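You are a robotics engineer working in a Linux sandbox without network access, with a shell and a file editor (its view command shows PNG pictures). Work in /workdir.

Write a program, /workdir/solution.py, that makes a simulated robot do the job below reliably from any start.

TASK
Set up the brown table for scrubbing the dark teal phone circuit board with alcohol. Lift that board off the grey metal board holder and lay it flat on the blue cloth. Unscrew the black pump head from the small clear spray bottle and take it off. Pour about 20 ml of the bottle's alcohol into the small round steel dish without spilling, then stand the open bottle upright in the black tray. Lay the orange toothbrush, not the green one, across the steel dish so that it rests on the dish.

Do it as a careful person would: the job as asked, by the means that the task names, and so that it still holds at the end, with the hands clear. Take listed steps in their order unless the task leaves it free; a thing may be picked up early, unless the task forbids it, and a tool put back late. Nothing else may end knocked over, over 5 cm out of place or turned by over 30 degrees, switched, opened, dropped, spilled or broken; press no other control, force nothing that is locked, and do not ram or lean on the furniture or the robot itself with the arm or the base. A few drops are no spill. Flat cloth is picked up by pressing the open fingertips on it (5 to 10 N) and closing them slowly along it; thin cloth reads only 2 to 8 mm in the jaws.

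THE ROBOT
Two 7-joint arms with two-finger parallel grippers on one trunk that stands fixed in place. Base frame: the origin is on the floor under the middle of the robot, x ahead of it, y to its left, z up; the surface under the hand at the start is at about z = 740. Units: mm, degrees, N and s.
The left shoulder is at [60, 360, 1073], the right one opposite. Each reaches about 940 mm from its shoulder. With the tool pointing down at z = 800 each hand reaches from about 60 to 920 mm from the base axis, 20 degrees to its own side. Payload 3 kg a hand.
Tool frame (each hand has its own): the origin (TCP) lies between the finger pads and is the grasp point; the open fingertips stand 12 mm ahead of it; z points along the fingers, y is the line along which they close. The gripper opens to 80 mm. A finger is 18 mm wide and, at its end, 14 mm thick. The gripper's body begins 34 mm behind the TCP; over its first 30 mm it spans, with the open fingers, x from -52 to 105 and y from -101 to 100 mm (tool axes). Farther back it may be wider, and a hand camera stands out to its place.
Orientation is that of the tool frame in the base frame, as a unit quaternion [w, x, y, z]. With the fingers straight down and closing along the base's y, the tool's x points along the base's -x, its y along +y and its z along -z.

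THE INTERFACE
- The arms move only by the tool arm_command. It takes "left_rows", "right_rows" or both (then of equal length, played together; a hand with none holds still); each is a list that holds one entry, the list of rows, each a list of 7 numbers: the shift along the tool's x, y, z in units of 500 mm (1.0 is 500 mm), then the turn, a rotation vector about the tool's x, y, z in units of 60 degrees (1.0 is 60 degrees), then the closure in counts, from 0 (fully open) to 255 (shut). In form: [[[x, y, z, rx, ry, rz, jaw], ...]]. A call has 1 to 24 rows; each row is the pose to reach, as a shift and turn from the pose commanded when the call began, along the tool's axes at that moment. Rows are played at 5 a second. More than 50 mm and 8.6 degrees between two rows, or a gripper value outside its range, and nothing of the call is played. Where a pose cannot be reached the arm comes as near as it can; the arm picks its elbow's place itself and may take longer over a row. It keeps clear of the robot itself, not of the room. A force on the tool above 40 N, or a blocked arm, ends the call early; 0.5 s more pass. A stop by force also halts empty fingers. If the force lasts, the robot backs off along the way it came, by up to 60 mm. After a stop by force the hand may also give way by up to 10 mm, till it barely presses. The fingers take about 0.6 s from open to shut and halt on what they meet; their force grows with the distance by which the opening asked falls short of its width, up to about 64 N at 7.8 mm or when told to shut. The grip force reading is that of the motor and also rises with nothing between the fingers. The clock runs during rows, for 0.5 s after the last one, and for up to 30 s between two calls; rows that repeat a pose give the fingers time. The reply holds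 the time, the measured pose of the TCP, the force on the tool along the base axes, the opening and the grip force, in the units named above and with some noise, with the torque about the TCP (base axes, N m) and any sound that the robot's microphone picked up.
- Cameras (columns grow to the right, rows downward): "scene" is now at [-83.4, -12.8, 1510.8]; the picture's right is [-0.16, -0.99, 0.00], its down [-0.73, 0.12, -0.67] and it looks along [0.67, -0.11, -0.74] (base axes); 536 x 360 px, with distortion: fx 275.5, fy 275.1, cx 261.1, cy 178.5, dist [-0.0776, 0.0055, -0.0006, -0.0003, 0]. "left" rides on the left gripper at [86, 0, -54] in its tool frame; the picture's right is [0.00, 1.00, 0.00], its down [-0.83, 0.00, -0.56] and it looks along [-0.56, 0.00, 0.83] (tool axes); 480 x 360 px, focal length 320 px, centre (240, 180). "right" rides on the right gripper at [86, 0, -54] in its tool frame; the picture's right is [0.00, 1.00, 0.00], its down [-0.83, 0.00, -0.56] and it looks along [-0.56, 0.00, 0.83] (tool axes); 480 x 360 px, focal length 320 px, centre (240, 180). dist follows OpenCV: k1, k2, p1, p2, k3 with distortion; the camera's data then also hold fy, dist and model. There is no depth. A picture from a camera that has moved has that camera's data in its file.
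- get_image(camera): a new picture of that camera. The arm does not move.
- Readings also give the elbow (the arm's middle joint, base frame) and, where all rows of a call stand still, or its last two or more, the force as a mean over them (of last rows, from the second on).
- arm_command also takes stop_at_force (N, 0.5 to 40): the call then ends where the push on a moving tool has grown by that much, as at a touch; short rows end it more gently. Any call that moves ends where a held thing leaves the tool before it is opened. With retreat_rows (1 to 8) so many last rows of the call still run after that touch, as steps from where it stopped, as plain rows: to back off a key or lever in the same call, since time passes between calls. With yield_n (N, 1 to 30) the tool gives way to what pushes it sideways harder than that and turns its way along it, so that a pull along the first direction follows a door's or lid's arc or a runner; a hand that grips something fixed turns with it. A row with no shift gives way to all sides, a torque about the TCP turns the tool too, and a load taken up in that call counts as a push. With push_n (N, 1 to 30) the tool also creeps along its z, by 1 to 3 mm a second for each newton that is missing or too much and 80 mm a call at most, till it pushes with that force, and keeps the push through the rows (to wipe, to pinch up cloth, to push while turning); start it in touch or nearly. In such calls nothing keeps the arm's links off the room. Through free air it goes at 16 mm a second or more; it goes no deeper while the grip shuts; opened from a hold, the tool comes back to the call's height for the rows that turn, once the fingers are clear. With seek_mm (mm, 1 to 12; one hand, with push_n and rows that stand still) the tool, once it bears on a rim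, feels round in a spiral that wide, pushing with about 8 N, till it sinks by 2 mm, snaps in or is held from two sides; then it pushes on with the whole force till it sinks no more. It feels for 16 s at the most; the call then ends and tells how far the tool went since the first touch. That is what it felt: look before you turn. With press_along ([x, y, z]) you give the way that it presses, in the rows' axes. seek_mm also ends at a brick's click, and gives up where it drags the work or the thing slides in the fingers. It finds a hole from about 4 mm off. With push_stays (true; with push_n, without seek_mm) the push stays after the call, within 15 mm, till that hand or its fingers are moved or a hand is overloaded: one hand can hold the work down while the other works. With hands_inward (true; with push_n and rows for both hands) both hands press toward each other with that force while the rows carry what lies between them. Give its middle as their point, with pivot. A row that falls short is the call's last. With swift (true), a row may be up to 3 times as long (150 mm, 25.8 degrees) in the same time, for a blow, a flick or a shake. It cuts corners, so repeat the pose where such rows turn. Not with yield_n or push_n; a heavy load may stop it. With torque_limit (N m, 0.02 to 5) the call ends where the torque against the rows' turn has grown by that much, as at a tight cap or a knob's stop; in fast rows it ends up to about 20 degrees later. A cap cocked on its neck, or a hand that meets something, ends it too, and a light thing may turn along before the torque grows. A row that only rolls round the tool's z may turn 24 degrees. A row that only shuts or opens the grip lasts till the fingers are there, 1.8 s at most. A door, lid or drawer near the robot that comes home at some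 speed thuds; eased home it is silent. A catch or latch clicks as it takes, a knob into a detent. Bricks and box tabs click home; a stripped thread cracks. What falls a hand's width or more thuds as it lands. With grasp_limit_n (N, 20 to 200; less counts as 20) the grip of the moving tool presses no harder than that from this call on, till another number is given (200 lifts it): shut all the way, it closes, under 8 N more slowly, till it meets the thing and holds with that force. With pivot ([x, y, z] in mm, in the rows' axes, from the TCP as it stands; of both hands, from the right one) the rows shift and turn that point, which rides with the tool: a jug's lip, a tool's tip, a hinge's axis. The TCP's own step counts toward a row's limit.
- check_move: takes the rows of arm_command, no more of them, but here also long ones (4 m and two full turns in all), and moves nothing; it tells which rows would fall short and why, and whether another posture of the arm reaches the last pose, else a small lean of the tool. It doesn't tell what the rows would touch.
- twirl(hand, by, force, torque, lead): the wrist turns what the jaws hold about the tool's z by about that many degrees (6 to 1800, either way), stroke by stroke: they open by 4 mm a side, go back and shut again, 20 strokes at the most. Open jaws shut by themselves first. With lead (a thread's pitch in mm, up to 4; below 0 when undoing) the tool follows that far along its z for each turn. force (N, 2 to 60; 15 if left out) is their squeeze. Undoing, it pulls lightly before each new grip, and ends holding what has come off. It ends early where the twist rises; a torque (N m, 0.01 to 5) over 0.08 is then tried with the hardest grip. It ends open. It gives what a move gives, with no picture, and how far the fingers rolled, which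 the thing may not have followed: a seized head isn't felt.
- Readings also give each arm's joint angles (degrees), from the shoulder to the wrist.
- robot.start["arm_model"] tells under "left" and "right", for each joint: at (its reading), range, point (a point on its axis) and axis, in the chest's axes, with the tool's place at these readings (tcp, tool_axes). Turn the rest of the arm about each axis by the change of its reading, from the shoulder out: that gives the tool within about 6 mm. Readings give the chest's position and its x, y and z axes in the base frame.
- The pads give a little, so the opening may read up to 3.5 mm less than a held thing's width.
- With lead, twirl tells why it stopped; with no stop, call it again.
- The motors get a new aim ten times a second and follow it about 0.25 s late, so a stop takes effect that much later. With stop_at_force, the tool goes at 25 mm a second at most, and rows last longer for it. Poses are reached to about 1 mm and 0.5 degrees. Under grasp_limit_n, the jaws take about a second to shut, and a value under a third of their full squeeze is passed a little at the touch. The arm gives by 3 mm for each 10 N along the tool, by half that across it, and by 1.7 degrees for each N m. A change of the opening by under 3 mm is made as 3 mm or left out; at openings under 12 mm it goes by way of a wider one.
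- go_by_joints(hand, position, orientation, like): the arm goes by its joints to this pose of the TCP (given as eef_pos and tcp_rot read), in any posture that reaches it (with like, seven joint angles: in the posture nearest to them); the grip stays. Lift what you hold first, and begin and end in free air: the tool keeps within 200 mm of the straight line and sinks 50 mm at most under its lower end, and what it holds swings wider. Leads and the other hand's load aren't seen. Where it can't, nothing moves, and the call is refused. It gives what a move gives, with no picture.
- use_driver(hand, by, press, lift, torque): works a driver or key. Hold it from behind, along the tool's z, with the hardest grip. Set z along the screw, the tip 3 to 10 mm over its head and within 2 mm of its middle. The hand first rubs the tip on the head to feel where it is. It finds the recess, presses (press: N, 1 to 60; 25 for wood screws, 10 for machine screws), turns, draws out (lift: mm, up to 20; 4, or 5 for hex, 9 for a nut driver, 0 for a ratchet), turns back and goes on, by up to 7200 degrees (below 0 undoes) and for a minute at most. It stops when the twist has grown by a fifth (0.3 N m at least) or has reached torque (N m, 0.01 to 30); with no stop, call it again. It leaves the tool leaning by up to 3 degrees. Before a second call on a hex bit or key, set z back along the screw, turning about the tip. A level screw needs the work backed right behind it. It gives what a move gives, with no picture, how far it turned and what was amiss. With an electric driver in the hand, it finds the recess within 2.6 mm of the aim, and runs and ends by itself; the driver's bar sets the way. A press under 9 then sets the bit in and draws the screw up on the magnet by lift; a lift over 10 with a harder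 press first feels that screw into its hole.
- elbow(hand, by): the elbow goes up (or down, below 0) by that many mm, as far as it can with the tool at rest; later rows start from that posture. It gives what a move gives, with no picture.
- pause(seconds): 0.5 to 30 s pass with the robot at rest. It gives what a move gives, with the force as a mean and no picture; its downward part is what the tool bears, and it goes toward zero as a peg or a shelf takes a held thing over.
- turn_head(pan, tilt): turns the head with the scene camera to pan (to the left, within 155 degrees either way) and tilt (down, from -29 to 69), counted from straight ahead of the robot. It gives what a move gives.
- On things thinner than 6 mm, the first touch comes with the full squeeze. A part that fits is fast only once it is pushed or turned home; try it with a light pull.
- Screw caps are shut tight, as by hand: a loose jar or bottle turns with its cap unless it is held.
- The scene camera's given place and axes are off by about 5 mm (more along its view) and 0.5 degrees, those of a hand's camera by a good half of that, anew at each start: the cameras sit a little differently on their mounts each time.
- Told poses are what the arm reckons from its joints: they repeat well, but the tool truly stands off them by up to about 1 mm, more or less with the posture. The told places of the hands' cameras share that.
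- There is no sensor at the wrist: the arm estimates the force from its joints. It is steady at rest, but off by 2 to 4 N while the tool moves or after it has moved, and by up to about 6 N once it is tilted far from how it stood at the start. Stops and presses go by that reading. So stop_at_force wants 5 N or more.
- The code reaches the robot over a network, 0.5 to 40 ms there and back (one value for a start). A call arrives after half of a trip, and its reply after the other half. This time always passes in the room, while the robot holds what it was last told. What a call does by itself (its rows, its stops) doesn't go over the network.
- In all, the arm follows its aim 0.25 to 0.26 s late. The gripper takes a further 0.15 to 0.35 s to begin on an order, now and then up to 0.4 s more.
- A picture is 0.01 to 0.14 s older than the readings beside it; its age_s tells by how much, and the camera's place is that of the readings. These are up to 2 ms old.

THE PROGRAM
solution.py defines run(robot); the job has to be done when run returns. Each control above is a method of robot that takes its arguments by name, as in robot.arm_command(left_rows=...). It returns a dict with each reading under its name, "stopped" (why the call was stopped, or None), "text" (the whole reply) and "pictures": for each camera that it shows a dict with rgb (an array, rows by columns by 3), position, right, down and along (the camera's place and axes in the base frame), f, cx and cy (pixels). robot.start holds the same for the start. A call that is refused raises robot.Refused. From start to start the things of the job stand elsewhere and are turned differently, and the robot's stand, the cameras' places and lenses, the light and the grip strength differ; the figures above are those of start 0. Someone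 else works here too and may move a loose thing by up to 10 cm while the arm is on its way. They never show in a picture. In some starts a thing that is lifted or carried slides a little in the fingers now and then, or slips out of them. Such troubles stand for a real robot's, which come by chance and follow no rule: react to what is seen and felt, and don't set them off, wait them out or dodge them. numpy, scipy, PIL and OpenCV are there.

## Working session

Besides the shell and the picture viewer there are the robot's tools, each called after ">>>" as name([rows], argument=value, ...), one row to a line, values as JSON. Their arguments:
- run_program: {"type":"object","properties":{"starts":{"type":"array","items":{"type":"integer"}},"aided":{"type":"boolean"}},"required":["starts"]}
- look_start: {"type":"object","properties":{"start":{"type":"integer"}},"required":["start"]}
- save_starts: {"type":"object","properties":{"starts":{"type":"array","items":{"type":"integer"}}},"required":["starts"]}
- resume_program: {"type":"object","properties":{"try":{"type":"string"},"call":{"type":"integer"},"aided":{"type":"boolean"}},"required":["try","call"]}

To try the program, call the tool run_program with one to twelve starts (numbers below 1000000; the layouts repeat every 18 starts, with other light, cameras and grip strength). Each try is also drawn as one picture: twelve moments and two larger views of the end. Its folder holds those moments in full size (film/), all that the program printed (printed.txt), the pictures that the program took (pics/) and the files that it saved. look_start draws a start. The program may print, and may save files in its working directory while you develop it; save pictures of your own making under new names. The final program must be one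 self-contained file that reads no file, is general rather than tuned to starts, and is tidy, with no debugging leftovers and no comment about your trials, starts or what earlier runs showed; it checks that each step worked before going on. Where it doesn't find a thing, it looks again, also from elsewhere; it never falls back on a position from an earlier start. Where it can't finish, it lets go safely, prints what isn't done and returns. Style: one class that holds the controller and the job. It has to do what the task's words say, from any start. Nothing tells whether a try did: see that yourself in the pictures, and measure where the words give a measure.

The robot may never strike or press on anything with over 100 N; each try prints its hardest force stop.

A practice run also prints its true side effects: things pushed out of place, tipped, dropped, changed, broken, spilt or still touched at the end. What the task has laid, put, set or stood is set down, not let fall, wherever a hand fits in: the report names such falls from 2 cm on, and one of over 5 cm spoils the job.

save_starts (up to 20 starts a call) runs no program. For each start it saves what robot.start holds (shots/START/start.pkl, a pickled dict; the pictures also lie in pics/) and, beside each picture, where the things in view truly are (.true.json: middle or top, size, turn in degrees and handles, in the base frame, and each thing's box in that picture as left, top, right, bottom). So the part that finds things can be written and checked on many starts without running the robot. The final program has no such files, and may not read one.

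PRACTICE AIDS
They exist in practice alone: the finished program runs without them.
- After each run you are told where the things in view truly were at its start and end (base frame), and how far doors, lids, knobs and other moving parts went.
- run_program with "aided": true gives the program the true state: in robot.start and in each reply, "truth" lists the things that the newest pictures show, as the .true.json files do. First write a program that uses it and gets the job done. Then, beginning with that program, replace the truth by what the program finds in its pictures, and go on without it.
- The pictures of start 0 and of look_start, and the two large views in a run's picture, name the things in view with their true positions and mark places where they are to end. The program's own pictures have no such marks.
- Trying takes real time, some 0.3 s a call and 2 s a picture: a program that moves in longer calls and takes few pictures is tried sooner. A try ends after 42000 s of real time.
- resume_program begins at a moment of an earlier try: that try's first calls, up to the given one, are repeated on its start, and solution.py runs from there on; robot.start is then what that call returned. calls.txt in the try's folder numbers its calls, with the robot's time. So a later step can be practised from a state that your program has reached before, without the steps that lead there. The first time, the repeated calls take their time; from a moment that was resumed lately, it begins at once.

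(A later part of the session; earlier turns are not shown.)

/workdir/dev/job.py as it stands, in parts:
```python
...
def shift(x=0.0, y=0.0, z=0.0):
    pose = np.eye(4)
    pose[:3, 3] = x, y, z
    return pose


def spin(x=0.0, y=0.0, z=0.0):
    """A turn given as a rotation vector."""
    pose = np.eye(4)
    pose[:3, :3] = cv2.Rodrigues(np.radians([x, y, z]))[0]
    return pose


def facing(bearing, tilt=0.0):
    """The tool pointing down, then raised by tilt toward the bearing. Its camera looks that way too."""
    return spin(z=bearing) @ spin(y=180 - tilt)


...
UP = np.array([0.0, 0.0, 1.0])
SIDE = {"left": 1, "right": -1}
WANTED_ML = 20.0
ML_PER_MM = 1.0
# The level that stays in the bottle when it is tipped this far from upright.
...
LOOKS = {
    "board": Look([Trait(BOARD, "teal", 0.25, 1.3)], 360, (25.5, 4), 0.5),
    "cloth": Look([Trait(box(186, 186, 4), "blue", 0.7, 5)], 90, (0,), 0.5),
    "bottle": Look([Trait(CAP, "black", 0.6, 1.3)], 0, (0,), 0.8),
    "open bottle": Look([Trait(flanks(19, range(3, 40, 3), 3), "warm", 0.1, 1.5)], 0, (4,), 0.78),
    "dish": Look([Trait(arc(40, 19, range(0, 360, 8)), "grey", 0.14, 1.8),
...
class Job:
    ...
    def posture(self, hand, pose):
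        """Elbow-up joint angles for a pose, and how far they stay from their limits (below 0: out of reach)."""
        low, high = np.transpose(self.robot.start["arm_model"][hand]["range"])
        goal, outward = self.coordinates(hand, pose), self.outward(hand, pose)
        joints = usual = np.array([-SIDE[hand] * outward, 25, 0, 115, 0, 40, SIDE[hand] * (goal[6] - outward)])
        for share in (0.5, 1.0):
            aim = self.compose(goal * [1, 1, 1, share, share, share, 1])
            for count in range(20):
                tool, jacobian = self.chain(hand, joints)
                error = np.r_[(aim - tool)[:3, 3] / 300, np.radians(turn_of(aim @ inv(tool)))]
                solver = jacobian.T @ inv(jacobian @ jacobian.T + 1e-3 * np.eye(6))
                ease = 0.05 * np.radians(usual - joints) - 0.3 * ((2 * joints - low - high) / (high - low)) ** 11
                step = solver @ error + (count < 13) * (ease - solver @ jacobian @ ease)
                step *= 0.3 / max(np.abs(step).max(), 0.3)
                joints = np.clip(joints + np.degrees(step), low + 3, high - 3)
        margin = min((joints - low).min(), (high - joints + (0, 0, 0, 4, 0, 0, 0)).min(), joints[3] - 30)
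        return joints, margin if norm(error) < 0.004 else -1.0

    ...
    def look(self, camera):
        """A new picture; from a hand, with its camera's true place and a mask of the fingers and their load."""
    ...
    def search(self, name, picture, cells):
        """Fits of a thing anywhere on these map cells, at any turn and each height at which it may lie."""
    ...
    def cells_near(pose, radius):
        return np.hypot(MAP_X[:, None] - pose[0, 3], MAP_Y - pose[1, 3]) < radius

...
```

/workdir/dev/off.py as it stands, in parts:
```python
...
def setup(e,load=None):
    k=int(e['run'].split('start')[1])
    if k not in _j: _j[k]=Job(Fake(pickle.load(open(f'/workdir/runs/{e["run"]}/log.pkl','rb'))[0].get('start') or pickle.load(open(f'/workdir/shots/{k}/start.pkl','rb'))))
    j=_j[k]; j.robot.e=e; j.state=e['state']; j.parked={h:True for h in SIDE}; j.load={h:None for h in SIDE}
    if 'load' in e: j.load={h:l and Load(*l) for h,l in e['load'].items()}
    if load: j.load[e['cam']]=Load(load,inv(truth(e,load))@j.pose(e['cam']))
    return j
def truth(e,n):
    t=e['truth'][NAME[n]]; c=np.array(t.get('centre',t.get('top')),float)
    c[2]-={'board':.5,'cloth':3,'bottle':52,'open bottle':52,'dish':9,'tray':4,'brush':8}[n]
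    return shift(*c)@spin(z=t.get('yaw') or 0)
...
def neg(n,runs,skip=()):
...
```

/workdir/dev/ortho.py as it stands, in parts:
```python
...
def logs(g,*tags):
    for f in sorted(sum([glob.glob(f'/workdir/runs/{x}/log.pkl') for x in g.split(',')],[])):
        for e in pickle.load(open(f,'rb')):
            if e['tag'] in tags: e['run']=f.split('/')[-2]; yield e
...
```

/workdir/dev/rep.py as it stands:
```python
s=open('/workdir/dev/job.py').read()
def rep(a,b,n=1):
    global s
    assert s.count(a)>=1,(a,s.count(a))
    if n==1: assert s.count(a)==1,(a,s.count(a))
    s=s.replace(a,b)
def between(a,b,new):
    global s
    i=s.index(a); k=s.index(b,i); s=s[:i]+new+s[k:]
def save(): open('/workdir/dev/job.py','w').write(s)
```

>>> run_program(starts=[0,3,4,5,6,8], aided=true)

```text
start 0: the program ran to its end; ended at 326 s after 184 calls; force stops 0; side effects: none; picture: runs/029_start0/film.png
truly, at the start (base frame, mm): phone mainboard middle [549.0, 350.0, 766.0], turned -90.0 degrees; microfibre cloth middle [703.0, 48.0, 743.0], its own corners [[605.0, 141.0, 743.0], [609.0, -45.0, 743.0], [795.0, -42.0, 743.0], [791.0, 143.0, 743.0]], 100% lying open; small spray bottle middle [528.0, 0.0, 792.0], turned -90.0 degrees; steel parts dish middle [447.0, 62.0, 749.0], turned -167.0 degrees; black board tray top [694.0, -191.0, 744.0], turned -112.0 degrees; toothbrush middle [438.0, -250.0, 748.0], turned -76.0 degrees; spray pump head middle [528.0, 0.0, 800.0], turned -90.0 degrees; right holder jaw middle [549.0, 321.0, 757.0], slid to 0.0 (shut -4.0, open 16.0); flat precision screwdriver middle [756.0, 194.0, 746.0], turned 14.0 degrees; cross precision screwdriver middle [771.0, 240.0, 746.0], turned -6.0 degrees; circuit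 board holder middle [529.0, 350.0, 752.0], turned -90.0 degrees; left holder jaw middle [549.0, 379.0, 757.0], slid to 0.0 (shut -4.0, open 16.0); holder screw knob middle [549.0, 393.0, 751.0], turned to 0.0 degrees (shut -480.0, open 1920.0); cotton swab middle [726.0, 368.0, 742.0], turned -96.0 degrees; chip clamp slider middle [501.0, 395.0, 757.0], slid to 0.0 (shut 0.0, open 20.0); cotton swab middle [688.0, 429.0, 742.0], turned -138.0 degrees
truly, at the end (base frame, mm): phone mainboard middle [706.0, 44.0, 747.0], turned -61.0 degrees; microfibre cloth middle [703.0, 48.0, 743.0], its own corners [[607.0, 140.0, 743.0], [608.0, -45.0, 743.0], [793.0, -40.0, 743.0], [792.0, 143.0, 743.0]], 100% lying open; small spray bottle middle [695.0, -188.0, 796.0], turned -99.0 degrees; steel parts dish middle [447.0, 62.0, 749.0], turned -167.0 degrees; black board tray top [694.0, -191.0, 744.0], turned -112.0 degrees; toothbrush middle [445.0, 52.0, 761.0], turned -105.0 degrees; spray button middle [519.0, -399.0, 753.0], slid to -0.0 (shut 0.0, open 4.0); spray pump head middle [584.0, -399.0, 753.0], turned -90.0 degrees; left holder jaw middle [549.0, 379.0, 757.0], slid to 0.0 (shut -4.0, open 16.0); holder screw knob middle [549.0, 393.0, 751.0], turned to 0.0 degrees (shut -480.0, open 1920.0); circuit board holder middle [529.0, 350.0, 752.0], turned -90.0 degrees; right holder jaw middle [549.0, 321.0, 757.0], slid to -0.0 (shut -4.0, open 16.0); cleaner start button middle [693.0, -501.0, 780.0], slid to -0.0 (shut 0.0, open 2.0); cleaner lid middle [759.0, -440.0, 856.0], turned to -0.0 degrees (shut 0.0, open 105.0)
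truly, parts that move: right holder jaw slides from -4 (shut) to 16 (open) mm: 0 at the start, 0 to 0 on the way, -0 at the end; left holder jaw slides from -4 (shut) to 16 (open) mm: 0 at the start, 0 to 0 on the way, 0 at the end; holder screw knob turns from -480 (shut) to 1920 (open) degrees: 0 at the start, 0 to 0 on the way, 0 at the end; chip clamp slider slides from 0 (shut) to 20 (open) mm: 0 at the start, 0 to 0 on the way, 0 at the end; cleaner lid turns from 0 (shut) to 105 (open) degrees: -0 at the start, -0 to -0 on the way, -0 at the end; cleaner start button slides from 0 (shut) to 2 (open) mm: -0 at the start, -0 to -0 on the way, -0 at the end; chip clamp lever turns from 0 (shut) to 80 (open) degrees: 0 at the start, 0 to 0 on the way, 0 at the end; spray button slides from 0 (shut) to 4 (open) mm: -0 at the start, -0 to -0 on the way, -0 at the end
Done; about 18 ml are in the dish.
# t 326.2 levels 56.5 38.375 tips [90.1] least {'boar': 0.71, 'clot': 0.76, 'bott': 0.86, 'dish': 0.86, 'tray': 0.67, 'open': 0.88, 'brus': 0.62}

start 3: the program ran to its end; ended at 318 s after 184 calls; force stops 0; side effects: none; picture: runs/029_start3/film.png
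truly, at the start (base frame, mm): phone mainboard middle [602.0, 300.0, 766.0], turned -90.0 degrees; microfibre cloth middle [753.0, -2.0, 743.0], its own corners [[655.0, 91.0, 743.0], [659.0, -95.0, 743.0], [845.0, -92.0, 743.0], [841.0, 93.0, 743.0]], 100% lying open; small spray bottle middle [581.0, -50.0, 792.0], turned -90.0 degrees; steel parts dish middle [489.0, 145.0, 749.0], turned 89.0 degrees; black board tray top [949.0, -224.0, 744.0], turned 64.0 degrees; toothbrush middle [471.0, -257.0, 748.0], turned -110.0 degrees; spray button middle [581.0, -50.0, 865.0], slid to -0.0 (shut 0.0, open 4.0); spray pump head middle [581.0, -50.0, 800.0], turned -90.0 degrees; chip clamp lever middle [550.0, 283.0, 757.0], turned to 0.0 degrees (shut 0.0, open 80.0); right holder jaw middle [602.0, 271.0, 757.0], slid to 0.0 (shut -4.0, open 16.0); circuit board holder middle [582.0, 300.0, 752.0], turned -90.0 degrees; left holder jaw middle [602.0, 329.0, 757.0], slid to 0.0 (shut -4.0, open 16.0); chip clamp slider middle [554.0, 345.0, 757.0], slid to 0.0 (shut 0.0, open 20.0); holder screw knob middle [602.0, 343.0, 751.0], turned to 0.0 degrees (shut -480.0, open 1920.0); flat precision screwdriver middle [806.0, 144.0, 746.0], turned 14.0 degrees; cross precision screwdriver middle [821.0, 190.0, 746.0], turned -6.0 degrees
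truly, at the end (base frame, mm): phone mainboard middle [754.0, -7.0, 747.0], turned -60.0 degrees; microfibre cloth middle [753.0, -2.0, 743.0], its own corners [[657.0, 89.0, 743.0], [659.0, -95.0, 743.0], [843.0, -91.0, 743.0], [842.0, 94.0, 743.0]], 100% lying open; small spray bottle middle [895.0, -232.0, 796.0], turned -133.0 degrees; steel parts dish middle [489.0, 144.0, 749.0], turned 89.0 degrees; toothbrush middle [490.0, 132.0, 761.0], turned -75.0 degrees; holder screw knob middle [602.0, 343.0, 751.0], turned to 0.0 degrees (shut -480.0, open 1920.0); left holder jaw middle [602.0, 329.0, 757.0], slid to 0.0 (shut -4.0, open 16.0); circuit board holder middle [582.0, 300.0, 752.0], turned -90.0 degrees
truly, parts that move: spray button slides from 0 (shut) to 4 (open) mm: -0 at the start, -0 to -0 on the way, -0 at the end; chip clamp lever turns from 0 (shut) to 80 (open) degrees: 0 at the start, 0 to 0 on the way, 0 at the end; right holder jaw slides from -4 (shut) to 16 (open) mm: 0 at the start, 0 to 0 on the way, -0 at the end; left holder jaw slides from -4 (shut) to 16 (open) mm: 0 at the start, 0 to 0 on the way, 0 at the end; chip clamp slider slides from 0 (shut) to 20 (open) mm: 0 at the start, 0 to 0 on the way, 0 at the end; holder screw knob turns from -480 (shut) to 1920 (open) degrees: 0 at the start, 0 to 0 on the way, 0 at the end; cleaner lid turns from 0 (shut) to 105 (open) degrees: -0 at the start, -0 to -0 on the way, -0 at the end; stencil tin lid turns from 0 (shut) to 110 (open) degrees: -0 at the start, -0 to -0 on the way, -0 at the end
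Done; about 20 ml are in the dish.
# t 318.1 levels 53.375 33.5 tips [91.1] least {'boar': 0.81, 'clot': 0.84, 'bott': 0.88, 'dish': 0.93, 'tray': 0.71, 'open': 0.99, 'brus': 0.8}

start 4: the program ran to its end; ended at 342 s after 202 calls; force stops 0; side effects: none; picture: runs/029_start4/film.png
truly, at the start (base frame, mm): phone mainboard middle [636.0, 250.0, 766.0], turned -90.0 degrees; microfibre cloth middle [803.0, -52.0, 743.0], its own corners [[705.0, 41.0, 743.0], [709.0, -145.0, 743.0], [895.0, -142.0, 743.0], [891.0, 43.0, 743.0]], 100% lying open; small spray bottle middle [615.0, -100.0, 792.0], turned -90.0 degrees; steel parts dish middle [486.0, -112.0, 749.0], turned 62.0 degrees; black board tray top [892.0, -281.0, 744.0], turned 29.0 degrees; toothbrush middle [607.0, -413.0, 748.0], turned -156.0 degrees; right holder jaw middle [636.0, 221.0, 757.0], slid to 0.0 (shut -4.0, open 16.0); spray button middle [615.0, -100.0, 865.0], slid to -0.0 (shut 0.0, open 4.0); left holder jaw middle [636.0, 279.0, 757.0], slid to 0.0 (shut -4.0, open 16.0); circuit board holder middle [616.0, 250.0, 752.0], turned -90.0 degrees; holder screw knob middle [636.0, 293.0, 751.0], turned to 0.0 degrees (shut -480.0, open 1920.0); spray pump head middle [615.0, -100.0, 800.0], turned -90.0 degrees; chip clamp slider middle [588.0, 295.0, 757.0], slid to 0.0 (shut 0.0, open 20.0); flat precision screwdriver middle [856.0, 94.0, 746.0], turned 14.0 degrees; cross precision screwdriver middle [871.0, 140.0, 746.0], turned -6.0 degrees; cotton swab middle [826.0, 268.0, 742.0], turned -96.0 degrees
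truly, at the end (base frame, mm): phone mainboard middle [791.0, -29.0, 747.0], turned -58.0 degrees; microfibre cloth middle [802.0, -50.0, 743.0], its own corners [[709.0, 41.0, 744.0], [708.0, -143.0, 743.0], [892.0, -139.0, 743.0], [891.0, 45.0, 743.0]], 100% lying open; small spray bottle middle [894.0, -280.0, 796.0], turned -137.0 degrees; steel parts dish middle [486.0, -113.0, 749.0], turned 61.0 degrees; black board tray top [892.0, -281.0, 744.0], turned 29.0 degrees; toothbrush middle [483.0, -122.0, 761.0], turned -105.0 degrees; chip clamp slider middle [588.0, 295.0, 757.0], slid to 0.0 (shut 0.0, open 20.0)
truly, parts that move: right holder jaw slides from -4 (shut) to 16 (open) mm: 0 at the start, 0 to 0 on the way, -0 at the end; spray button slides from 0 (shut) to 4 (open) mm: -0 at the start, -0 to -0 on the way, -0 at the end; left holder jaw slides from -4 (shut) to 16 (open) mm: 0 at the start, 0 to 0 on the way, 0 at the end; holder screw knob turns from -480 (shut) to 1920 (open) degrees: 0 at the start, 0 to 0 on the way, 0 at the end; chip clamp slider slides from 0 (shut) to 20 (open) mm: 0 at the start, 0 to 0 on the way, 0 at the end; cleaner lid turns from 0 (shut) to 105 (open) degrees: -0 at the start, -0 to -0 on the way, -0 at the end; chip clamp lever turns from 0 (shut) to 80 (open) degrees: 0 at the start, 0 to 0 on the way, 0 at the end; stencil tin lid turns from 0 (shut) to 110 (open) degrees: -0 at the start, -0 to -0 on the way, -0 at the end
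[271]   open bottle #24 REJ 0.68 at [ 894 -281  744] err [0, -1, 0]
Trouble: the bottle is not seen standing in the tray.
[297] MOVED brush [-20, 46, 0]
[297]   brush #30 REJ 0.08 at [ 599 -409  740] err [13, -43, 0]
Done; about 20 ml are in the dish.
# t 342.4 levels 51.5 31.625 tips [92.4] least {'boar': 0.79, 'clot': 0.8, 'bott': 0.86, 'dish': 0.89, 'tray': 0.66, 'open': 0.97, 'brus': 0.79}

start 5: the program ran to its end; ended at 290 s after 162 calls; force stops 0; side effects: none; picture: runs/029_start5/film.png
truly, at the start (base frame, mm): phone mainboard middle [571.0, 289.0, 766.0], turned -90.0 degrees; microfibre cloth middle [753.0, 48.0, 743.0], its own corners [[655.0, 141.0, 743.0], [659.0, -45.0, 743.0], [845.0, -42.0, 743.0], [841.0, 143.0, 743.0]], 100% lying open; small spray bottle middle [550.0, -61.0, 792.0], turned -90.0 degrees; steel parts dish middle [400.0, 93.0, 749.0], turned 84.0 degrees; black board tray top [933.0, -184.0, 744.0], turned -157.0 degrees; toothbrush middle [504.0, -201.0, 748.0], turned -167.0 degrees; right holder jaw middle [571.0, 260.0, 757.0], slid to 0.0 (shut -4.0, open 16.0); left holder jaw middle [571.0, 318.0, 757.0], slid to 0.0 (shut -4.0, open 16.0); holder screw knob middle [571.0, 332.0, 751.0], turned to 0.0 degrees (shut -480.0, open 1920.0); circuit board holder middle [551.0, 289.0, 752.0], turned -90.0 degrees; spray button middle [550.0, -61.0, 865.0], slid to -0.0 (shut 0.0, open 4.0); spray pump head middle [550.0, -61.0, 800.0], turned -90.0 degrees; cleaner lid middle [809.0, -440.0, 856.0], turned to -0.0 degrees (shut 0.0, open 105.0); cross precision screwdriver middle [821.0, 240.0, 746.0], turned -6.0 degrees; flat precision screwdriver middle [806.0, 194.0, 746.0], turned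 14.0 degrees; cotton swab middle [776.0, 368.0, 742.0], turned -96.0 degrees
truly, at the end (base frame, mm): phone mainboard middle [756.0, 45.0, 747.0], turned -61.0 degrees; microfibre cloth middle [753.0, 48.0, 743.0], its own corners [[657.0, 140.0, 743.0], [659.0, -45.0, 743.0], [844.0, -41.0, 743.0], [842.0, 143.0, 743.0]], 100% lying open; small spray bottle middle [519.0, -121.0, 792.0], turned -167.0 degrees; steel parts dish middle [400.0, 93.0, 749.0], turned 84.0 degrees; black board tray top [933.0, -184.0, 744.0], turned -157.0 degrees; toothbrush middle [504.0, -201.0, 748.0], turned -167.0 degrees; chip clamp slider middle [523.0, 334.0, 757.0], slid to 0.0 (shut 0.0, open 20.0); holder screw knob middle [571.0, 332.0, 751.0], turned to 0.0 degrees (shut -480.0, open 1920.0); left holder jaw middle [571.0, 318.0, 757.0], slid to 0.0 (shut -4.0, open 16.0); circuit board holder middle [551.0, 289.0, 752.0], turned -90.0 degrees
truly, parts that move: right holder jaw slides from -4 (shut) to 16 (open) mm: 0 at the start, 0 to 0 on the way, -0 at the end; left holder jaw slides from -4 (shut) to 16 (open) mm: 0 at the start, 0 to 0 on the way, 0 at the end; holder screw knob turns from -480 (shut) to 1920 (open) degrees: 0 at the start, 0 to 0 on the way, 0 at the end; spray button slides from 0 (shut) to 4 (open) mm: -0 at the start, -0 to -0 on the way, -0 at the end; cleaner lid turns from 0 (shut) to 105 (open) degrees: -0 at the start, -0 to -0 on the way, -0 at the end; cleaner start button slides from 0 (shut) to 2 (open) mm: -0 at the start, -0 to -0 on the way, -0 at the end; chip clamp slider slides from 0 (shut) to 20 (open) mm: 0 at the start, 0 to 0 on the way, 0 at the end; chip clamp lever turns from 0 (shut) to 80 (open) degrees: 0 at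 the start, 0 to 0 on the way, 0 at the end
Trouble: the tray is out of reach.
Trouble: the tray is out of reach.
Trouble: the tray is out of reach.
Trouble: the tray is out of reach.
Trouble: the tray is out of reach.
Trouble: the tray is out of reach.
Not done: standing the bottle in the tray; laying the toothbrush across the dish.
# t 289.7 levels 42.625 21.25 tips [96.1] least {'boar': 0.7, 'clot': 0.7, 'bott': 0.85, 'dish': 0.83, 'tray': 0.64}

start 6: the program ran to its end; ended at 324 s after 208 calls; force stops 0; side effects: spray bottle tipped; spilled 28 ml or g; spray bottle was dropped, not set down; something was spilt; picture: runs/029_start6/film.png
truly, at the start (base frame, mm): phone mainboard middle [525.0, 300.0, 766.0], turned -90.0 degrees; microfibre cloth middle [753.0, -2.0, 743.0], its own corners [[655.0, 91.0, 743.0], [659.0, -95.0, 743.0], [845.0, -92.0, 743.0], [841.0, 93.0, 743.0]], 100% lying open; small spray bottle middle [504.0, -50.0, 792.0], turned -90.0 degrees; steel parts dish middle [516.0, 164.0, 749.0], turned 123.0 degrees; black board tray top [842.0, -221.0, 744.0], turned 80.0 degrees; toothbrush middle [517.0, -180.0, 748.0], turned 102.0 degrees; spray pump head middle [504.0, -50.0, 800.0], turned -90.0 degrees; right holder jaw middle [525.0, 271.0, 757.0], slid to 0.0 (shut -4.0, open 16.0); chip clamp lever middle [473.0, 283.0, 757.0], turned to 0.0 degrees (shut 0.0, open 80.0); circuit board holder middle [505.0, 300.0, 752.0], turned -90.0 degrees; left holder jaw middle [525.0, 329.0, 757.0], slid to 0.0 (shut -4.0, open 16.0); chip clamp slider middle [477.0, 345.0, 757.0], slid to 0.0 (shut 0.0, open 20.0); holder screw knob middle [525.0, 343.0, 751.0], turned to 0.0 degrees (shut -480.0, open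 1920.0); board tray middle [842.0, -221.0, 747.0], turned 80.0 degrees; cleaner lid middle [809.0, -490.0, 856.0], turned to -0.0 degrees (shut 0.0, open 105.0); flat precision screwdriver middle [806.0, 144.0, 746.0], turned 14.0 degrees
truly, at the end (base frame, mm): phone mainboard middle [756.0, -7.0, 747.0], turned -60.0 degrees; microfibre cloth middle [753.0, -2.0, 743.0], its own corners [[656.0, 90.0, 743.0], [659.0, -95.0, 743.0], [844.0, -91.0, 743.0], [842.0, 94.0, 743.0]], 100% lying open; small spray bottle middle [483.0, 55.0, 759.0], turned 97.0 degrees; steel parts dish middle [516.0, 164.0, 749.0], turned 123.0 degrees; black board tray top [842.0, -221.0, 744.0], turned 80.0 degrees; toothbrush middle [517.0, -180.0, 748.0], turned 102.0 degrees; holder screw knob middle [525.0, 343.0, 751.0], turned to -0.0 degrees (shut -480.0, open 1920.0); left holder jaw middle [525.0, 329.0, 757.0], slid to -0.0 (shut -4.0, open 16.0); circuit board holder middle [505.0, 300.0, 752.0], turned -90.0 degrees; right holder jaw middle [525.0, 271.0, 757.0], slid to -0.0 (shut -4.0, open 16.0); spray button middle [624.0, -361.0, 753.0], slid to -0.0 (shut 0.0, open 4.0)
truly, parts that move: right holder jaw slides from -4 (shut) to 16 (open) mm: 0 at the start, 0 to 0 on the way, -0 at the end; chip clamp lever turns from 0 (shut) to 80 (open) degrees: 0 at the start, 0 to 0 on the way, 0 at the end; left holder jaw slides from -4 (shut) to 16 (open) mm: 0 at the start, 0 to 0 on the way, -0 at the end; chip clamp slider slides from 0 (shut) to 20 (open) mm: 0 at the start, 0 to 0 on the way, 0 at the end; holder screw knob turns from -480 (shut) to 1920 (open) degrees: 0 at the start, 0 to 0 on the way, -0 at the end; cleaner lid turns from 0 (shut) to 105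 (open) degrees: -0 at the start, -0 to -0 on the way, -0 at the end; spray button slides from 0 (shut) to 4 (open) mm: -0 at the start, -0 to -0 on the way, -0 at the end
[164] STOP stopped in row 5 (left hand): the held thing left the tool; the commanded pose is now the measured one
Trouble: the bottle slipped out of the left hand.
[187]   foot None true [ -70.3  -90.6 -140. ]
[189]   foot None true [ -70.3  -90.6 -140. ]
[191]   foot None true [ -70.3  -90.6 -140. ]
[194]   foot None true [ -70.3  -90.6 -140. ]
[196]   foot None true [ -70.3  -90.6 -140. ]
Trouble: the alcohol's level can't be read.
[211]   foot None true [ -70.3  -90.6 -140. ]
[214]   foot None true [ -70.3  -90.6 -140. ]
[216]   foot None true [ -70.3  -90.6 -140. ]
[218]   foot None true [ -70.3  -90.6 -140. ]
[221]   foot None true [ -70.3  -90.6 -140. ]
Trouble: the alcohol's level can't be read.
[236]   foot None true [ -70.3  -90.6 -140. ]
[238]   foot None true [ -70.3  -90.6 -140. ]
[241]   foot None true [ -70.3  -90.6 -140. ]
[243]   foot None true [ -70.3  -90.6 -140. ]
[246]   foot None true [ -70.3  -90.6 -140. ]
Trouble: the alcohol's level can't be read.
[261]   foot None true [ -70.3  -90.6 -140. ]
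[263]   foot None true [ -70.3  -90.6 -140. ]
[265]   foot None true [ -70.3  -90.6 -140. ]
[268]   foot None true [ -70.3  -90.6 -140. ]
[270]   foot None true [ -70.3  -90.6 -140. ]
Trouble: the alcohol's level can't be read.
[285]   foot None true [ -70.3  -90.6 -140. ]
[288]   foot None true [ -70.3  -90.6 -140. ]
[290]   foot None true [ -70.3  -90.6 -140. ]
[292]   foot None true [ -70.3  -90.6 -140. ]
[295]   foot None true [ -70.3  -90.6 -140. ]
Trouble: the alcohol's level can't be read.
Not done: taking the pump head off; pouring the alcohol; standing the bottle in the tray; laying the toothbrush across the dish.
# t 323.7 levels 53.75 53.75 tips None least {'boar': 0.77, 'clot': 0.76, 'bott': 0.93}

start 8: the program ran to its end; ended at 308 s after 180 calls; force stops 0; side effects: none; picture: runs/029_start8/film.png
truly, at the start (base frame, mm): phone mainboard middle [532.0, 300.0, 766.0], turned -90.0 degrees; microfibre cloth middle [753.0, -2.0, 743.0], its own corners [[655.0, 91.0, 743.0], [659.0, -95.0, 743.0], [845.0, -92.0, 743.0], [841.0, 93.0, 743.0]], 100% lying open; small spray bottle middle [511.0, -50.0, 792.0], turned -90.0 degrees; steel parts dish middle [523.0, 73.0, 749.0], turned -29.0 degrees; black board tray top [556.0, -290.0, 744.0], turned -108.0 degrees; toothbrush middle [621.0, -28.0, 748.0], turned -100.0 degrees; spray button middle [511.0, -50.0, 865.0], slid to -0.0 (shut 0.0, open 4.0); spray pump head middle [511.0, -50.0, 800.0], turned -90.0 degrees; right holder jaw middle [532.0, 271.0, 757.0], slid to 0.0 (shut -4.0, open 16.0); chip clamp lever middle [480.0, 283.0, 757.0], turned to 0.0 degrees (shut 0.0, open 80.0); left holder jaw middle [532.0, 329.0, 757.0], slid to 0.0 (shut -4.0, open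 16.0); circuit board holder middle [512.0, 300.0, 752.0], turned -90.0 degrees; chip clamp slider middle [484.0, 345.0, 757.0], slid to 0.0 (shut 0.0, open 20.0); holder screw knob middle [532.0, 343.0, 751.0], turned to 0.0 degrees (shut -480.0, open 1920.0); board tray middle [556.0, -290.0, 747.0], turned -108.0 degrees; cotton swab middle [738.0, 379.0, 742.0], turned -138.0 degrees
truly, at the end (base frame, mm): phone mainboard middle [755.0, -3.0, 747.0], turned -61.0 degrees; microfibre cloth middle [753.0, -2.0, 743.0], its own corners [[657.0, 90.0, 743.0], [659.0, -95.0, 743.0], [843.0, -90.0, 743.0], [842.0, 93.0, 743.0]], 100% lying open; small spray bottle middle [556.0, -285.0, 796.0], turned -94.0 degrees; steel parts dish middle [523.0, 73.0, 749.0], turned -28.0 degrees; black board tray top [556.0, -290.0, 744.0], turned -108.0 degrees; toothbrush middle [525.0, 61.0, 761.0], turned -75.0 degrees; chip clamp slider middle [484.0, 345.0, 757.0], slid to 0.0 (shut 0.0, open 20.0); holder screw knob middle [532.0, 343.0, 751.0], turned to 0.0 degrees (shut -480.0, open 1920.0); left holder jaw middle [532.0, 329.0, 757.0], slid to 0.0 (shut -4.0, open 16.0); circuit board holder middle [512.0, 300.0, 752.0], turned -90.0 degrees; right holder jaw middle [532.0, 271.0, 757.0], slid to -0.0 (shut -4.0, open 16.0); board tray middle [556.0, -290.0, 747.0], turned -108.0 degrees
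truly, parts that move: spray button slides from 0 (shut) to 4 (open) mm: -0 at the start, -0 to -0 on the way, -0 at the end; right holder jaw slides from -4 (shut) to 16 (open) mm: 0 at the start, 0 to 0 on the way, -0 at the end; chip clamp lever turns from 0 (shut) to 80 (open) degrees: 0 at the start, 0 to 0 on the way, 0 at the end; left holder jaw slides from -4 (shut) to 16 (open) mm: 0 at the start, 0 to 0 on the way, 0 at the end; chip clamp slider slides from 0 (shut) to 20 (open) mm: 0 at the start, 0 to 0 on the way, 0 at the end; holder screw knob turns from -480 (shut) to 1920 (open) degrees: 0 at the start, 0 to 0 on the way, 0 at the end; cleaner lid turns from 0 (shut) to 105 (open) degrees: -0 at the start, -0 to -0 on the way, -0 at the end
Done; about 21 ml are in the dish.
# t 308.4 levels 45.5 24.125 tips [94.8] least {'boar': 0.71, 'clot': 0.75, 'bott': 0.86, 'dish': 0.95, 'tray': 0.67, 'open': 0.98, 'brus': 0.77}
```

```bash
cd /workdir && sed -n 55,90p runs/029_start6/trace.txt; ls runs/029_start6 runs/029_start6/film; python3 - <<'EOF'
import pickle
S=pickle.load(open('/workdir/runs/029_start6/states.pkl','rb'))
for s in S:
    if 148<s['t']<170: print(s['t'],s['left_eef_pos'],s['left_finger_gap'],s['left_gripper_force'],s['left_force'],s['right_eef_pos'],s['right_finger_gap'],s['right_force'], s['text'][-200:] if s['stopped'] else '')
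EOF
```

```text
[76]     l read_level [586 117 940] e0.6/0.1 j[   2   21    7  119   68   67 -136] g62.5 
[78] look 12 left read_level: L[585 118 940] R[559 -30 950]
[78]   foot [0.5 2.5] true [0. 0. 1.]
[78]   level 53.75
[79]     r pass_left [559 -30 947] e0.7/0.0 j[ 33  17   0 115   0  48  43] g24.0 
[82]     l pass_left [582  98 885] e1.0/0.1 j[  -3   40   10  111   81   86 -151] g62.5 
[84]     l pass_left [560 -30 885] e1.1/0.1 j[   4   42   17  110   90   76 -152] g62.5 
[88]     l hold_upright [560 -30 885] e0.8/0.2 j[   4   42   17  110   90   76 -152] g36.6 
[88] look 13 left measure_slide: L[560 -29 884] R[559 -30 948]
[88]   slide 38.0 -> 38.0 true 38.6
[89]     l hold_upright [560 -30 885] e1.1/0.1 j[   4   42   17  110   90   76 -152] g36.6 
[89]     r unscrew [560 -30 950] e0.4/0.4 j[ 33  16   0 115   0  47  43] g54.0 
[130]     r unscrew [558 -30 955] e0.7/0.1 j[ -23   31   61  113  -33   55 -204] g24.0 
[133]     r rise [ 558  -31 1040] e0.9/0.2 j[ -34   33   78  108  -35   68 -203] g43.9 
[134]     l hold_upright [560 -30 885] e0.7/0.2 j[   4   42   17  110   91   75 -152] g36.3 
[134] look 14 left measure_slide: L[559 -30 885] R[ 558  -31 1040]
[134]   slide 38.0 -> 38.0 true 39.6
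[135]     l hold_upright [560 -30 885] e0.9/0.4 j[   4   42   17  110   90   76 -152] g36.3 
[147]     r draw_head [ 560 -230 1030] e0.7/0.2 j[-42  -4  56 128   4  54  71] g43.9 
[152]     r draw_head [ 586 -177  955] e0.9/0.2 j[-48  44  50 117  56  73  41] g43.9 
[154]     r draw_head [560 -30 955] e0.6/0.3 j[-37  47  57 119  67  57  36] g43.9 
[158]     r draw_head [560 -30 970] e1.3/0.5 j[-37  45  58 119  68  58  38] g24.1 
[160]     r draw_head [ 560  -30 1085] e0.5/0.4 j[-47  32  69 121  73  62  47] g24.1 
[162]     r draw_head [ 580 -148 1085] e0.2/0.2 j[-58  31  66 120  64  75  50] g24.1 
[164] STOP stopped in row 5 (left hand): the held thing left the tool; the commanded pose is now the measured one
[165]     l open_bottle [540 230 915] e175.1/0.1 j[  -2   37   14  116   84   82 -152] g0.0 
[170]     l recover [579 194 895] e0.9/0.0 j[ -12   38    7  113   73   93 -151] g16.1 
[171]     l rise [ 579  194 1000] e0.8/0.0 j[ -13   24    9  118   75   96 -142] g16.1 
[172]     l park [578 250 999] e0.5/0.0 j[ -17   25    6  116   70  101 -143] g16.1 
[177]     r travel [ 560  -30 1084] e0.5/0.2 j[-46  32  68 121  73  63  47] g24.1 
[179]     r travel [560 -30 955] e0.7/0.3 j[-37  47  57 119  67  58  36] g24.1 
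[183]     l travel [ 560  300 1000] e1.1/0.2 j[   0    0   -1  132   37   55 -115] g16.1 
[185]     l read_level [586 117 946] e0.5/0.6 j[   2   20    7  119   68   67 -135] g16.1 
[187] look 15 left read_level: L[585 118 945] R[560 -30 955]
[187]   foot None true [ -70.3  -90.6 -140. ]
[187]     l read_level [586 117 940] e0.6/0.4 j[   2   21    7  119   69   66 -136] g16.1 
runs/029_start6:
calls.txt
film
film.png
log.pkl
pics
printed.txt
solution.py
states.pkl
trace.txt

runs/029_start6/film:
00_0s.png
01_10s.png
02_28s.png
03_46s.png
04_61s.png
05_78s.png
06_140s.png
07_170s.png
08_199s.png
09_235s.png
10_277s.png
11_324s.png
151.5 [559.7, -29.3, 884.5] 36.3 61.4 [2.0, 0.7, 3.0] [586.4, -178.5, 954.6] 43.9 [-0.9, 3.2, -1.2] 
154.2 [559.8, -29.7, 884.3] 36.3 62.1 [1.5, 0.5, 2.1] [560.0, -30.3, 954.5] 43.9 [0.3, 3.4, -1.5] 
156.8 [560.0, -29.4, 884.3] 36.3 61.1 [2.4, 0.8, 2.0] [559.2, -30.3, 954.4] 24.1 [-0.3, 3.5, -1.4] 
158.1 [559.5, -29.7, 884.3] 36.3 61.3 [1.7, 0.9, 1.4] [560.9, -29.4, 970.7] 24.1 [0.1, 4.0, -3.0] 
160.2 [559.6, -29.6, 884.3] 36.3 61.4 [2.0, 0.7, 2.0] [559.6, -29.8, 1084.9] 24.1 [1.3, 4.4, -2.3] 
162.2 [559.6, -29.6, 884.3] 36.3 61.4 [2.2, 0.8, 1.9] [580.8, -148.3, 1084.8] 24.1 [-0.4, 6.0, -0.6] 
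163.5 [554.8, 56.3, 894.8] 9.3 0.0 [2.2, 1.6, 3.1] [580.8, -148.6, 1084.8] 24.1 [-0.4, 5.4, -0.6] s: [[1.0, -0.0003, 0.0], [0.0003, 1.0, -0.0001], [0.0, 0.0001, 1.0]]
head pan, tilt: [-3.1, 49.9]
stopped in row 5 (left hand): the held thing left the tool; the commanded pose is now the measured one
165.1 [555.3, 56.7, 895.0] 0.0 48.5 [2.2, 0.7, 3.5] [580.9, -148.5, 1084.7] 24.1 [-0.2, 5.3, -0.7] 
166.6 [555.3, 56.7, 895.0] 16.1 0.1 [2.3, 0.7, 3.5] [580.9, -148.5, 1084.7] 24.1 [-0.4, 5.5, -0.8] 
169.5 [579.0, 194.2, 895.2] 16.1 0.0 [1.9, 1.1, 2.9] [580.9, -148.6, 1084.7] 24.1 [-0.1, 4.6, -0.9] 
```

View /workdir/runs/029_start6/film.png

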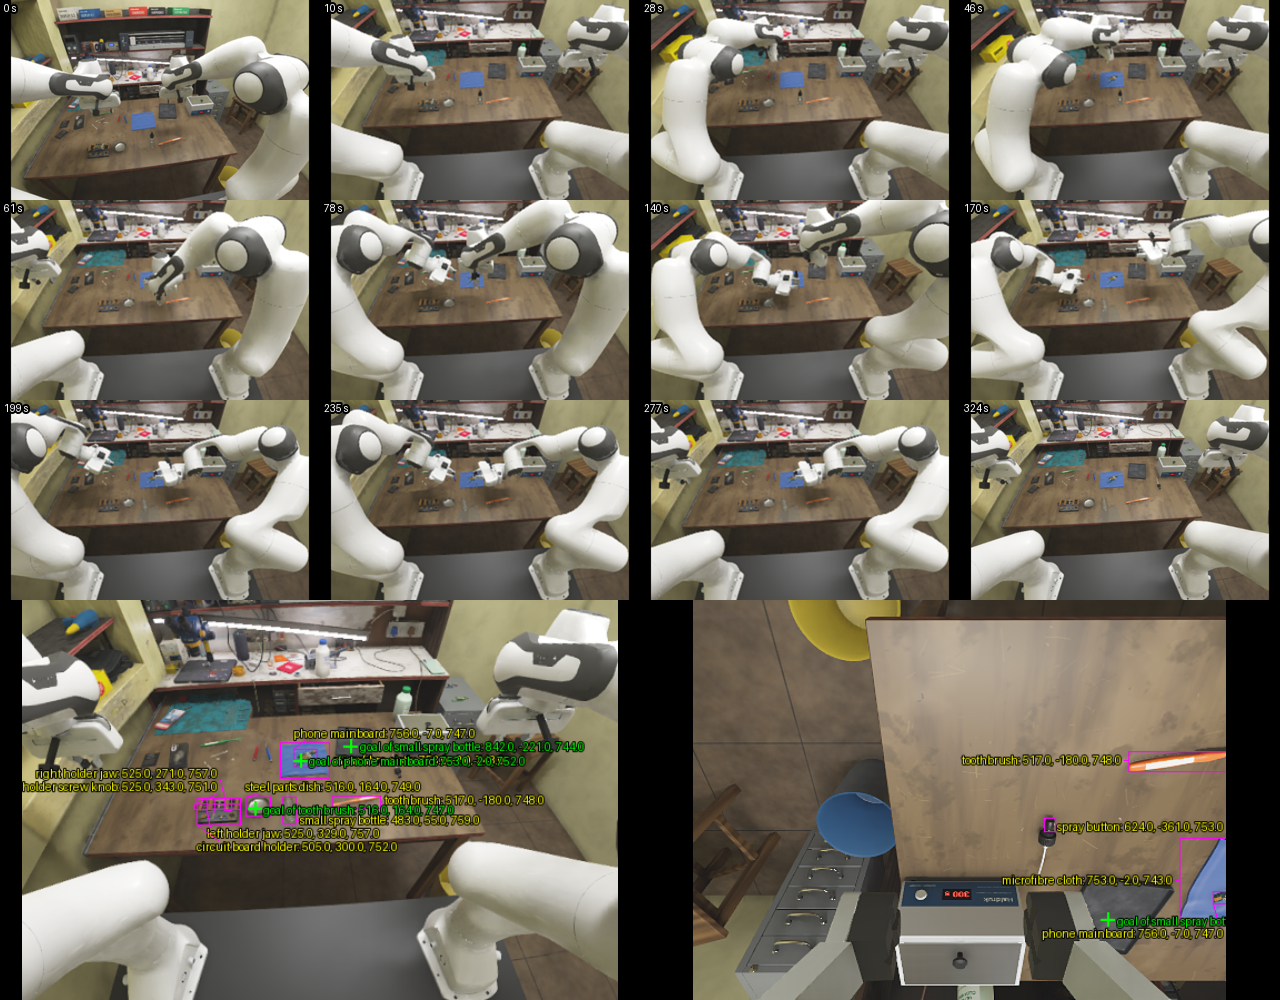

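```bash
cd /workdir && cat > /tmp/t.py <<'EOF'
exec(open('/workdir/dev/off.py').read())
L=pickle.load(open('/workdir/runs/029_start5/log.pkl','rb')); e=L[-3]; e['run']='029_start5'
j=setup(e); print(j.robot.start['arm_model']['right']['range'])
for tilt in (0,25,32,40,45):
  for z in (817,857):
    out=[]
    for r in range(760,1000,10):
        p=shift(60,-360,z)@spin(z=12)@shift(r)@facing(0,tilt); q,m=j.posture('right',p)
        if m>0: out.append((r,int(m),np.int_(q).tolist()))
    print(tilt,z,[o for o in out if o[1]>8][-1:],out[-1:])
EOF
python3 /tmp/t.py; grep -n "tray" runs/029_start5/trace.txt | head -5; grep -n "set_down\|lower" runs/029_start3/trace.txt | sed -n 1,20p
```

```text
[[-164.0, 164.0], [-99.0, 99.0], [-164.0, 164.0], [6.0, 174.0], [-164.0, 164.0], [-33.0, 179.0], [-209.0, 119.0]]
0 817 [(800, 10, [11, 71, 0, 40, 0, 67, 0])] [(800, 10, [11, 71, 0, 40, 0, 67, 0])]
0 857 [(800, 12, [11, 67, 0, 42, 0, 69, 0])] [(800, 12, [11, 67, 0, 42, 0, 69, 0])]
25 817 [(840, 34, [11, 63, 0, 64, 0, 26, 0])] [(840, 34, [11, 63, 0, 64, 0, 26, 0])]
25 857 [(850, 31, [12, 61, 0, 61, 0, 31, 0])] [(850, 31, [12, 61, 0, 61, 0, 31, 0])]
32 817 [(850, 34, [11, 64, 0, 66, 0, 17, 0])] [(850, 34, [11, 64, 0, 66, 0, 17, 0])]
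32 857 [(860, 34, [12, 62, 0, 64, 0, 21, 0])] [(860, 34, [12, 62, 0, 64, 0, 21, 0])]
40 817 [(860, 32, [11, 66, 0, 66, 0, 6, 0])] [(860, 32, [11, 66, 0, 66, 0, 6, 0])]
40 857 [(870, 35, [11, 63, 0, 65, 0, 10, 0])] [(910, 1, [11, 82, 0, 31, 0, 26, 0])]
45 817 [(870, 29, [11, 69, 0, 63, 0, 1, 0])] [(870, 29, [11, 69, 0, 63, 0, 1, 0])]
45 857 [(870, 34, [11, 64, 0, 67, 0, 3, 0])] [(870, 34, [11, 64, 0, 67, 0, 3, 0])]
129:[253] look 22 right locate:tray L[ 389  489 1099] R[ 738 -213  971]
130:[253]   tray #22 ok 0.65 at [ 928 -183  740] err [-5, 0, 0]
132:[256] look 23 right locate:tray L[ 389  489 1099] R[ 737 -216  973]
133:[256]   tray #23 ok 0.64 at [ 939 -181  740] err [6, 2, 0]
136:[259] look 24 right locate:tray L[ 389  489 1099] R[ 749 -215  972]
10:[19]     l lower [601 304 772] e0.5/0.4 j[  -2   31    6  125   28   25 -112] g62.0 
23:[37]     l lower [752  -2 758] e0.5/0.4 j[ 25  62   1  72  12  34 -43] g49.4 
24:[40]     l set_down [744  10 816] e1.2/0.0 j[ 25  52   0  80  14  35 -45] g62.4 
46:[60]     r lower [580 -49 843] e0.3/0.4 j[ 31  28   0 114   0  36  40] g60.0 
84:[177]     r lower [ 640 -240  753] e0.7/0.2 j[-22  45  32 112 -43  34  39] g24.0 
85:[180]     r set_down [ 639 -240  813] e0.6/0.2 j[-26  38  38 115 -38  38  36] g37.2 
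138:[264]     r lower [ 895 -231  815] e4.8/0.4 j[ 11  66  -7  56  27  36 -43] g36.8 touch
139:[265]     r lower [ 895 -231  815] e4.8/0.4 j[ 11  66  -6  57  28  36 -43] g36.8 
140:[268]     r set_down [ 874 -245  874] e5.3/0.2 j[ 11  55  -6  70  28  34 -46] g49.8 
156:[288]     r lower [ 474 -245  753] e0.4/0.3 j[ 23  24  -5 147  12   9 -62] g32.8 
165:[306]     r lower [487 146 765] e6.7/0.2 j[ 44  46   7  95 -14  43 -44] g12.2 touch
166:[307]     r lower [487 146 765] e5.8/0.4 j[ 44  46   7  95 -14  43 -44] g12.2 touch
167:[310]     r set_down [485 152 829] e0.4/0.1 j[ 43  40   8  95 -13  48 -44] g25.2 
```

```bash
cd /workdir && cat > /tmp/p1.py <<'EOF'
exec(open('/workdir/dev/rep.py').read())
rep('''        low, high = np.transpose(self.robot.start["arm_model"][hand]["range"])
''','''        low, high = np.transpose(self.robot.start["arm_model"][hand]["range"])
        low[3], high[3] = STRAIGHT_ELBOW, high[3] + 4
''')
rep('''        margin = min((joints - low).min(), (high - joints + (0, 0, 0, 4, 0, 0, 0)).min(), joints[3] - 30)
        return joints, margin if norm(error) < 0.004 else -1.0''','''        return joints, np.minimum(joints - low, high - joints).min() if norm(error) < 0.004 else -1.0''')
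rep('''SIDE = {"left": 1, "right": -1}
''','''SIDE = {"left": 1, "right": -1}
STRAIGHT_ELBOW = 30.0
''')
save()
EOF
python3 /tmp/p1.py; python3 /tmp/t.py
```

```text
[[-164.0, 164.0], [-99.0, 99.0], [-164.0, 164.0], [6.0, 174.0], [-164.0, 164.0], [-33.0, 179.0], [-209.0, 119.0]]
0 817 [(800, 10, [11, 71, 0, 40, 0, 67, 0])] [(800, 10, [11, 71, 0, 40, 0, 67, 0])]
0 857 [(800, 12, [11, 67, 0, 42, 0, 69, 0])] [(800, 12, [11, 67, 0, 42, 0, 69, 0])]
25 817 [(870, 14, [11, 74, 0, 44, 0, 36, 0])] [(870, 14, [11, 74, 0, 44, 0, 36, 0])]
25 857 [(870, 18, [11, 68, 0, 48, 0, 37, 0])] [(880, 7, [11, 74, 0, 37, 0, 42, 0])]
32 817 [(880, 17, [11, 74, 0, 47, 0, 25, 0])] [(890, 5, [11, 80, 0, 35, 0, 31, 0])]
32 857 [(890, 14, [11, 72, 0, 44, 0, 30, 0])] [(890, 14, [11, 72, 0, 44, 0, 30, 0])]
40 817 [(890, 18, [11, 76, 0, 48, 0, 15, 0])] [(900, 7, [11, 82, 0, 37, 0, 20, 0])]
40 857 [(900, 16, [11, 73, 0, 46, 0, 19, 0])] [(900, 16, [11, 73, 0, 46, 0, 19, 0])]
45 817 [(900, 12, [11, 80, 0, 42, 0, 11, 0])] [(900, 12, [11, 80, 0, 42, 0, 11, 0])]
45 857 [(910, 10, [11, 78, 0, 40, 0, 15, 0])] [(910, 10, [11, 78, 0, 40, 0, 15, 0])]
```

```bash
cd /workdir && cat > /tmp/t.py <<'EOF'
exec(open('/workdir/dev/off.py').read())
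for e in logs('025*,027*,028*,029*','locate:brush'):
    j=setup(e); p=j.look(e['cam']); T=truth(e,'brush'); r=[]
    for h in (0,13):
        LOOKS['brush']=LOOKS['brush']._replace(heights=(h,))
        f=j.search('brush',p,j.cells_near(T,60)); r.append(round(float(f[0][0]),2) if f else None)
    print(e['run'][-7:],int(T[2,3]-740),r,end=' | ')
EOF
python3 /tmp/t.py; grep -n "brush #" runs/029_start0/trace.txt
```

```text
start12 0 [0.88, 0.88] | start12 0 [0.9, 0.91] | start12 0 [0.92, 0.91] | start12 13 [0.87, 0.92] | start13 0 [0.8, 0.82] | start13 13 [0.83, 0.91] | start14 0 [0.85, 0.83] | start14 13 [0.79, 0.84] | _start7 0 [0.82, 0.81] | _start7 13 [0.81, 0.84] | start12 0 [0.87, 0.87] | start12 13 [0.65, 0.67] | start16 0 [0.85, 0.83] | start16 13 [0.85, 0.91] | _start9 0 [0.87, 0.85] | _start9 218 [0.47, 0.48] | _start9 201 [0.47, 0.47] | _start9 201 [0.47, 0.48] | _start9 201 [0.47, 0.48] | _start9 200 [0.46, 0.45] | _start9 199 [0.44, 0.45] | _start9 197 [0.45, 0.47] | _start9 195 [0.54, 0.52] | _start9 161 [0.52, 0.6] | _start9 192 [0.51, 0.53] | _start9 193 [0.57, 0.57] | _start9 193 [0.53, 0.53] | _start9 192 [0.52, 0.54] | _start9 192 [0.51, 0.51] | _start9 128 [0.46, 0.46] | _start9 190 [0.46, 0.55] | _start9 190 [0.47, 0.48] | _start9 190 [0.57, 0.57] | _start9 191 [0.56, 0.55] | _start9 191 [0.49, 0.52] | _start9 127 [0.47, 0.49] | _start9 206 [0.47, 0.46] | _start9 189 [0.5, 0.52] | _start1 0 [0.85, 0.86] | _start1 13 [0.89, 0.92] | start15 0 [0.86, 0.83] | start15 13 [0.72, 0.73] | start17 0 [0.83, 0.78] | start17 0 [0.83, 0.8] | start17 0 [0.85, 0.81] | start17 13 [0.67, 0.67] | _start2 0 [0.89, 0.86] | _start2 13 [0.68, 0.72] | _start9 0 [0.87, 0.85] | _start9 0 [0.93, 0.91] | _start9 0 [0.86, 0.84] | _start9 13 [0.84, 0.91] | _start0 0 [0.7, 0.72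] | _start0 13 [0.62, 0.63] | _start3 0 [0.82, 0.79] | _start3 13 [0.8, 0.83] | _start4 0 [0.88, 0.84] | _start4 0 [0.88, 0.84] | _start4 0 [0.87, 0.84] | _start4 13 [0.79, 0.8] | _start8 0 [0.82, 0.79] | _start8 13 [0.77, 0.78] | 147:[276]   brush #26 ok 0.70 at [ 439 -250  740] err [1, -1, 0]
151:[281]   brush #27 ok 0.94 at [ 438 -250  740] err [0, -1, 0]
154:[282]   brush #28 ok 0.98 at [ 437 -250  740] err [0, 0, 0]
172:[319]   brush #30 ok 0.62 at [443  51 740] err [-2, -1, -13]
```

```bash
cd /workdir && cat > /tmp/t.py <<'EOF'
exec(open('/workdir/dev/off.py').read())
from PIL import Image
L=pickle.load(open('/workdir/runs/029_start0/log.pkl','rb'))
L4=pickle.load(open('/workdir/runs/029_start4/log.pkl','rb'))
L15=pickle.load(open('/workdir/runs/028_start15/log.pkl','rb'))
ims=[L[26],L[30],L4[24],L15[24]]
o=np.vstack([np.hstack([e['pic']['rgb'] for e in ims[k:k+2]]) for k in (0,2)])
Image.fromarray(o).save('/tmp/o.png')
neg('brush','028*,029*')
neg('open bottle','028*,029*')
EOF
python3 /tmp/t.py
```

```text
NEG brush 77 [(0.49, '5locate:dish'), (0.49, '0approach:bottle'), (0.48, '3approach:bottle'), (0.48, '0approach:bottle'), (0.47, '6locate:board'), (0.47, '6locate:board')]
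NEG open bottle 177 [(1.0, '5locate:cloth'), (1.0, '5locate:brush'), (1.0, '4locate:cloth'), (1.0, '4locate:board'), (1.0, '3locate:board'), (1.0, '1locate:board')]
```

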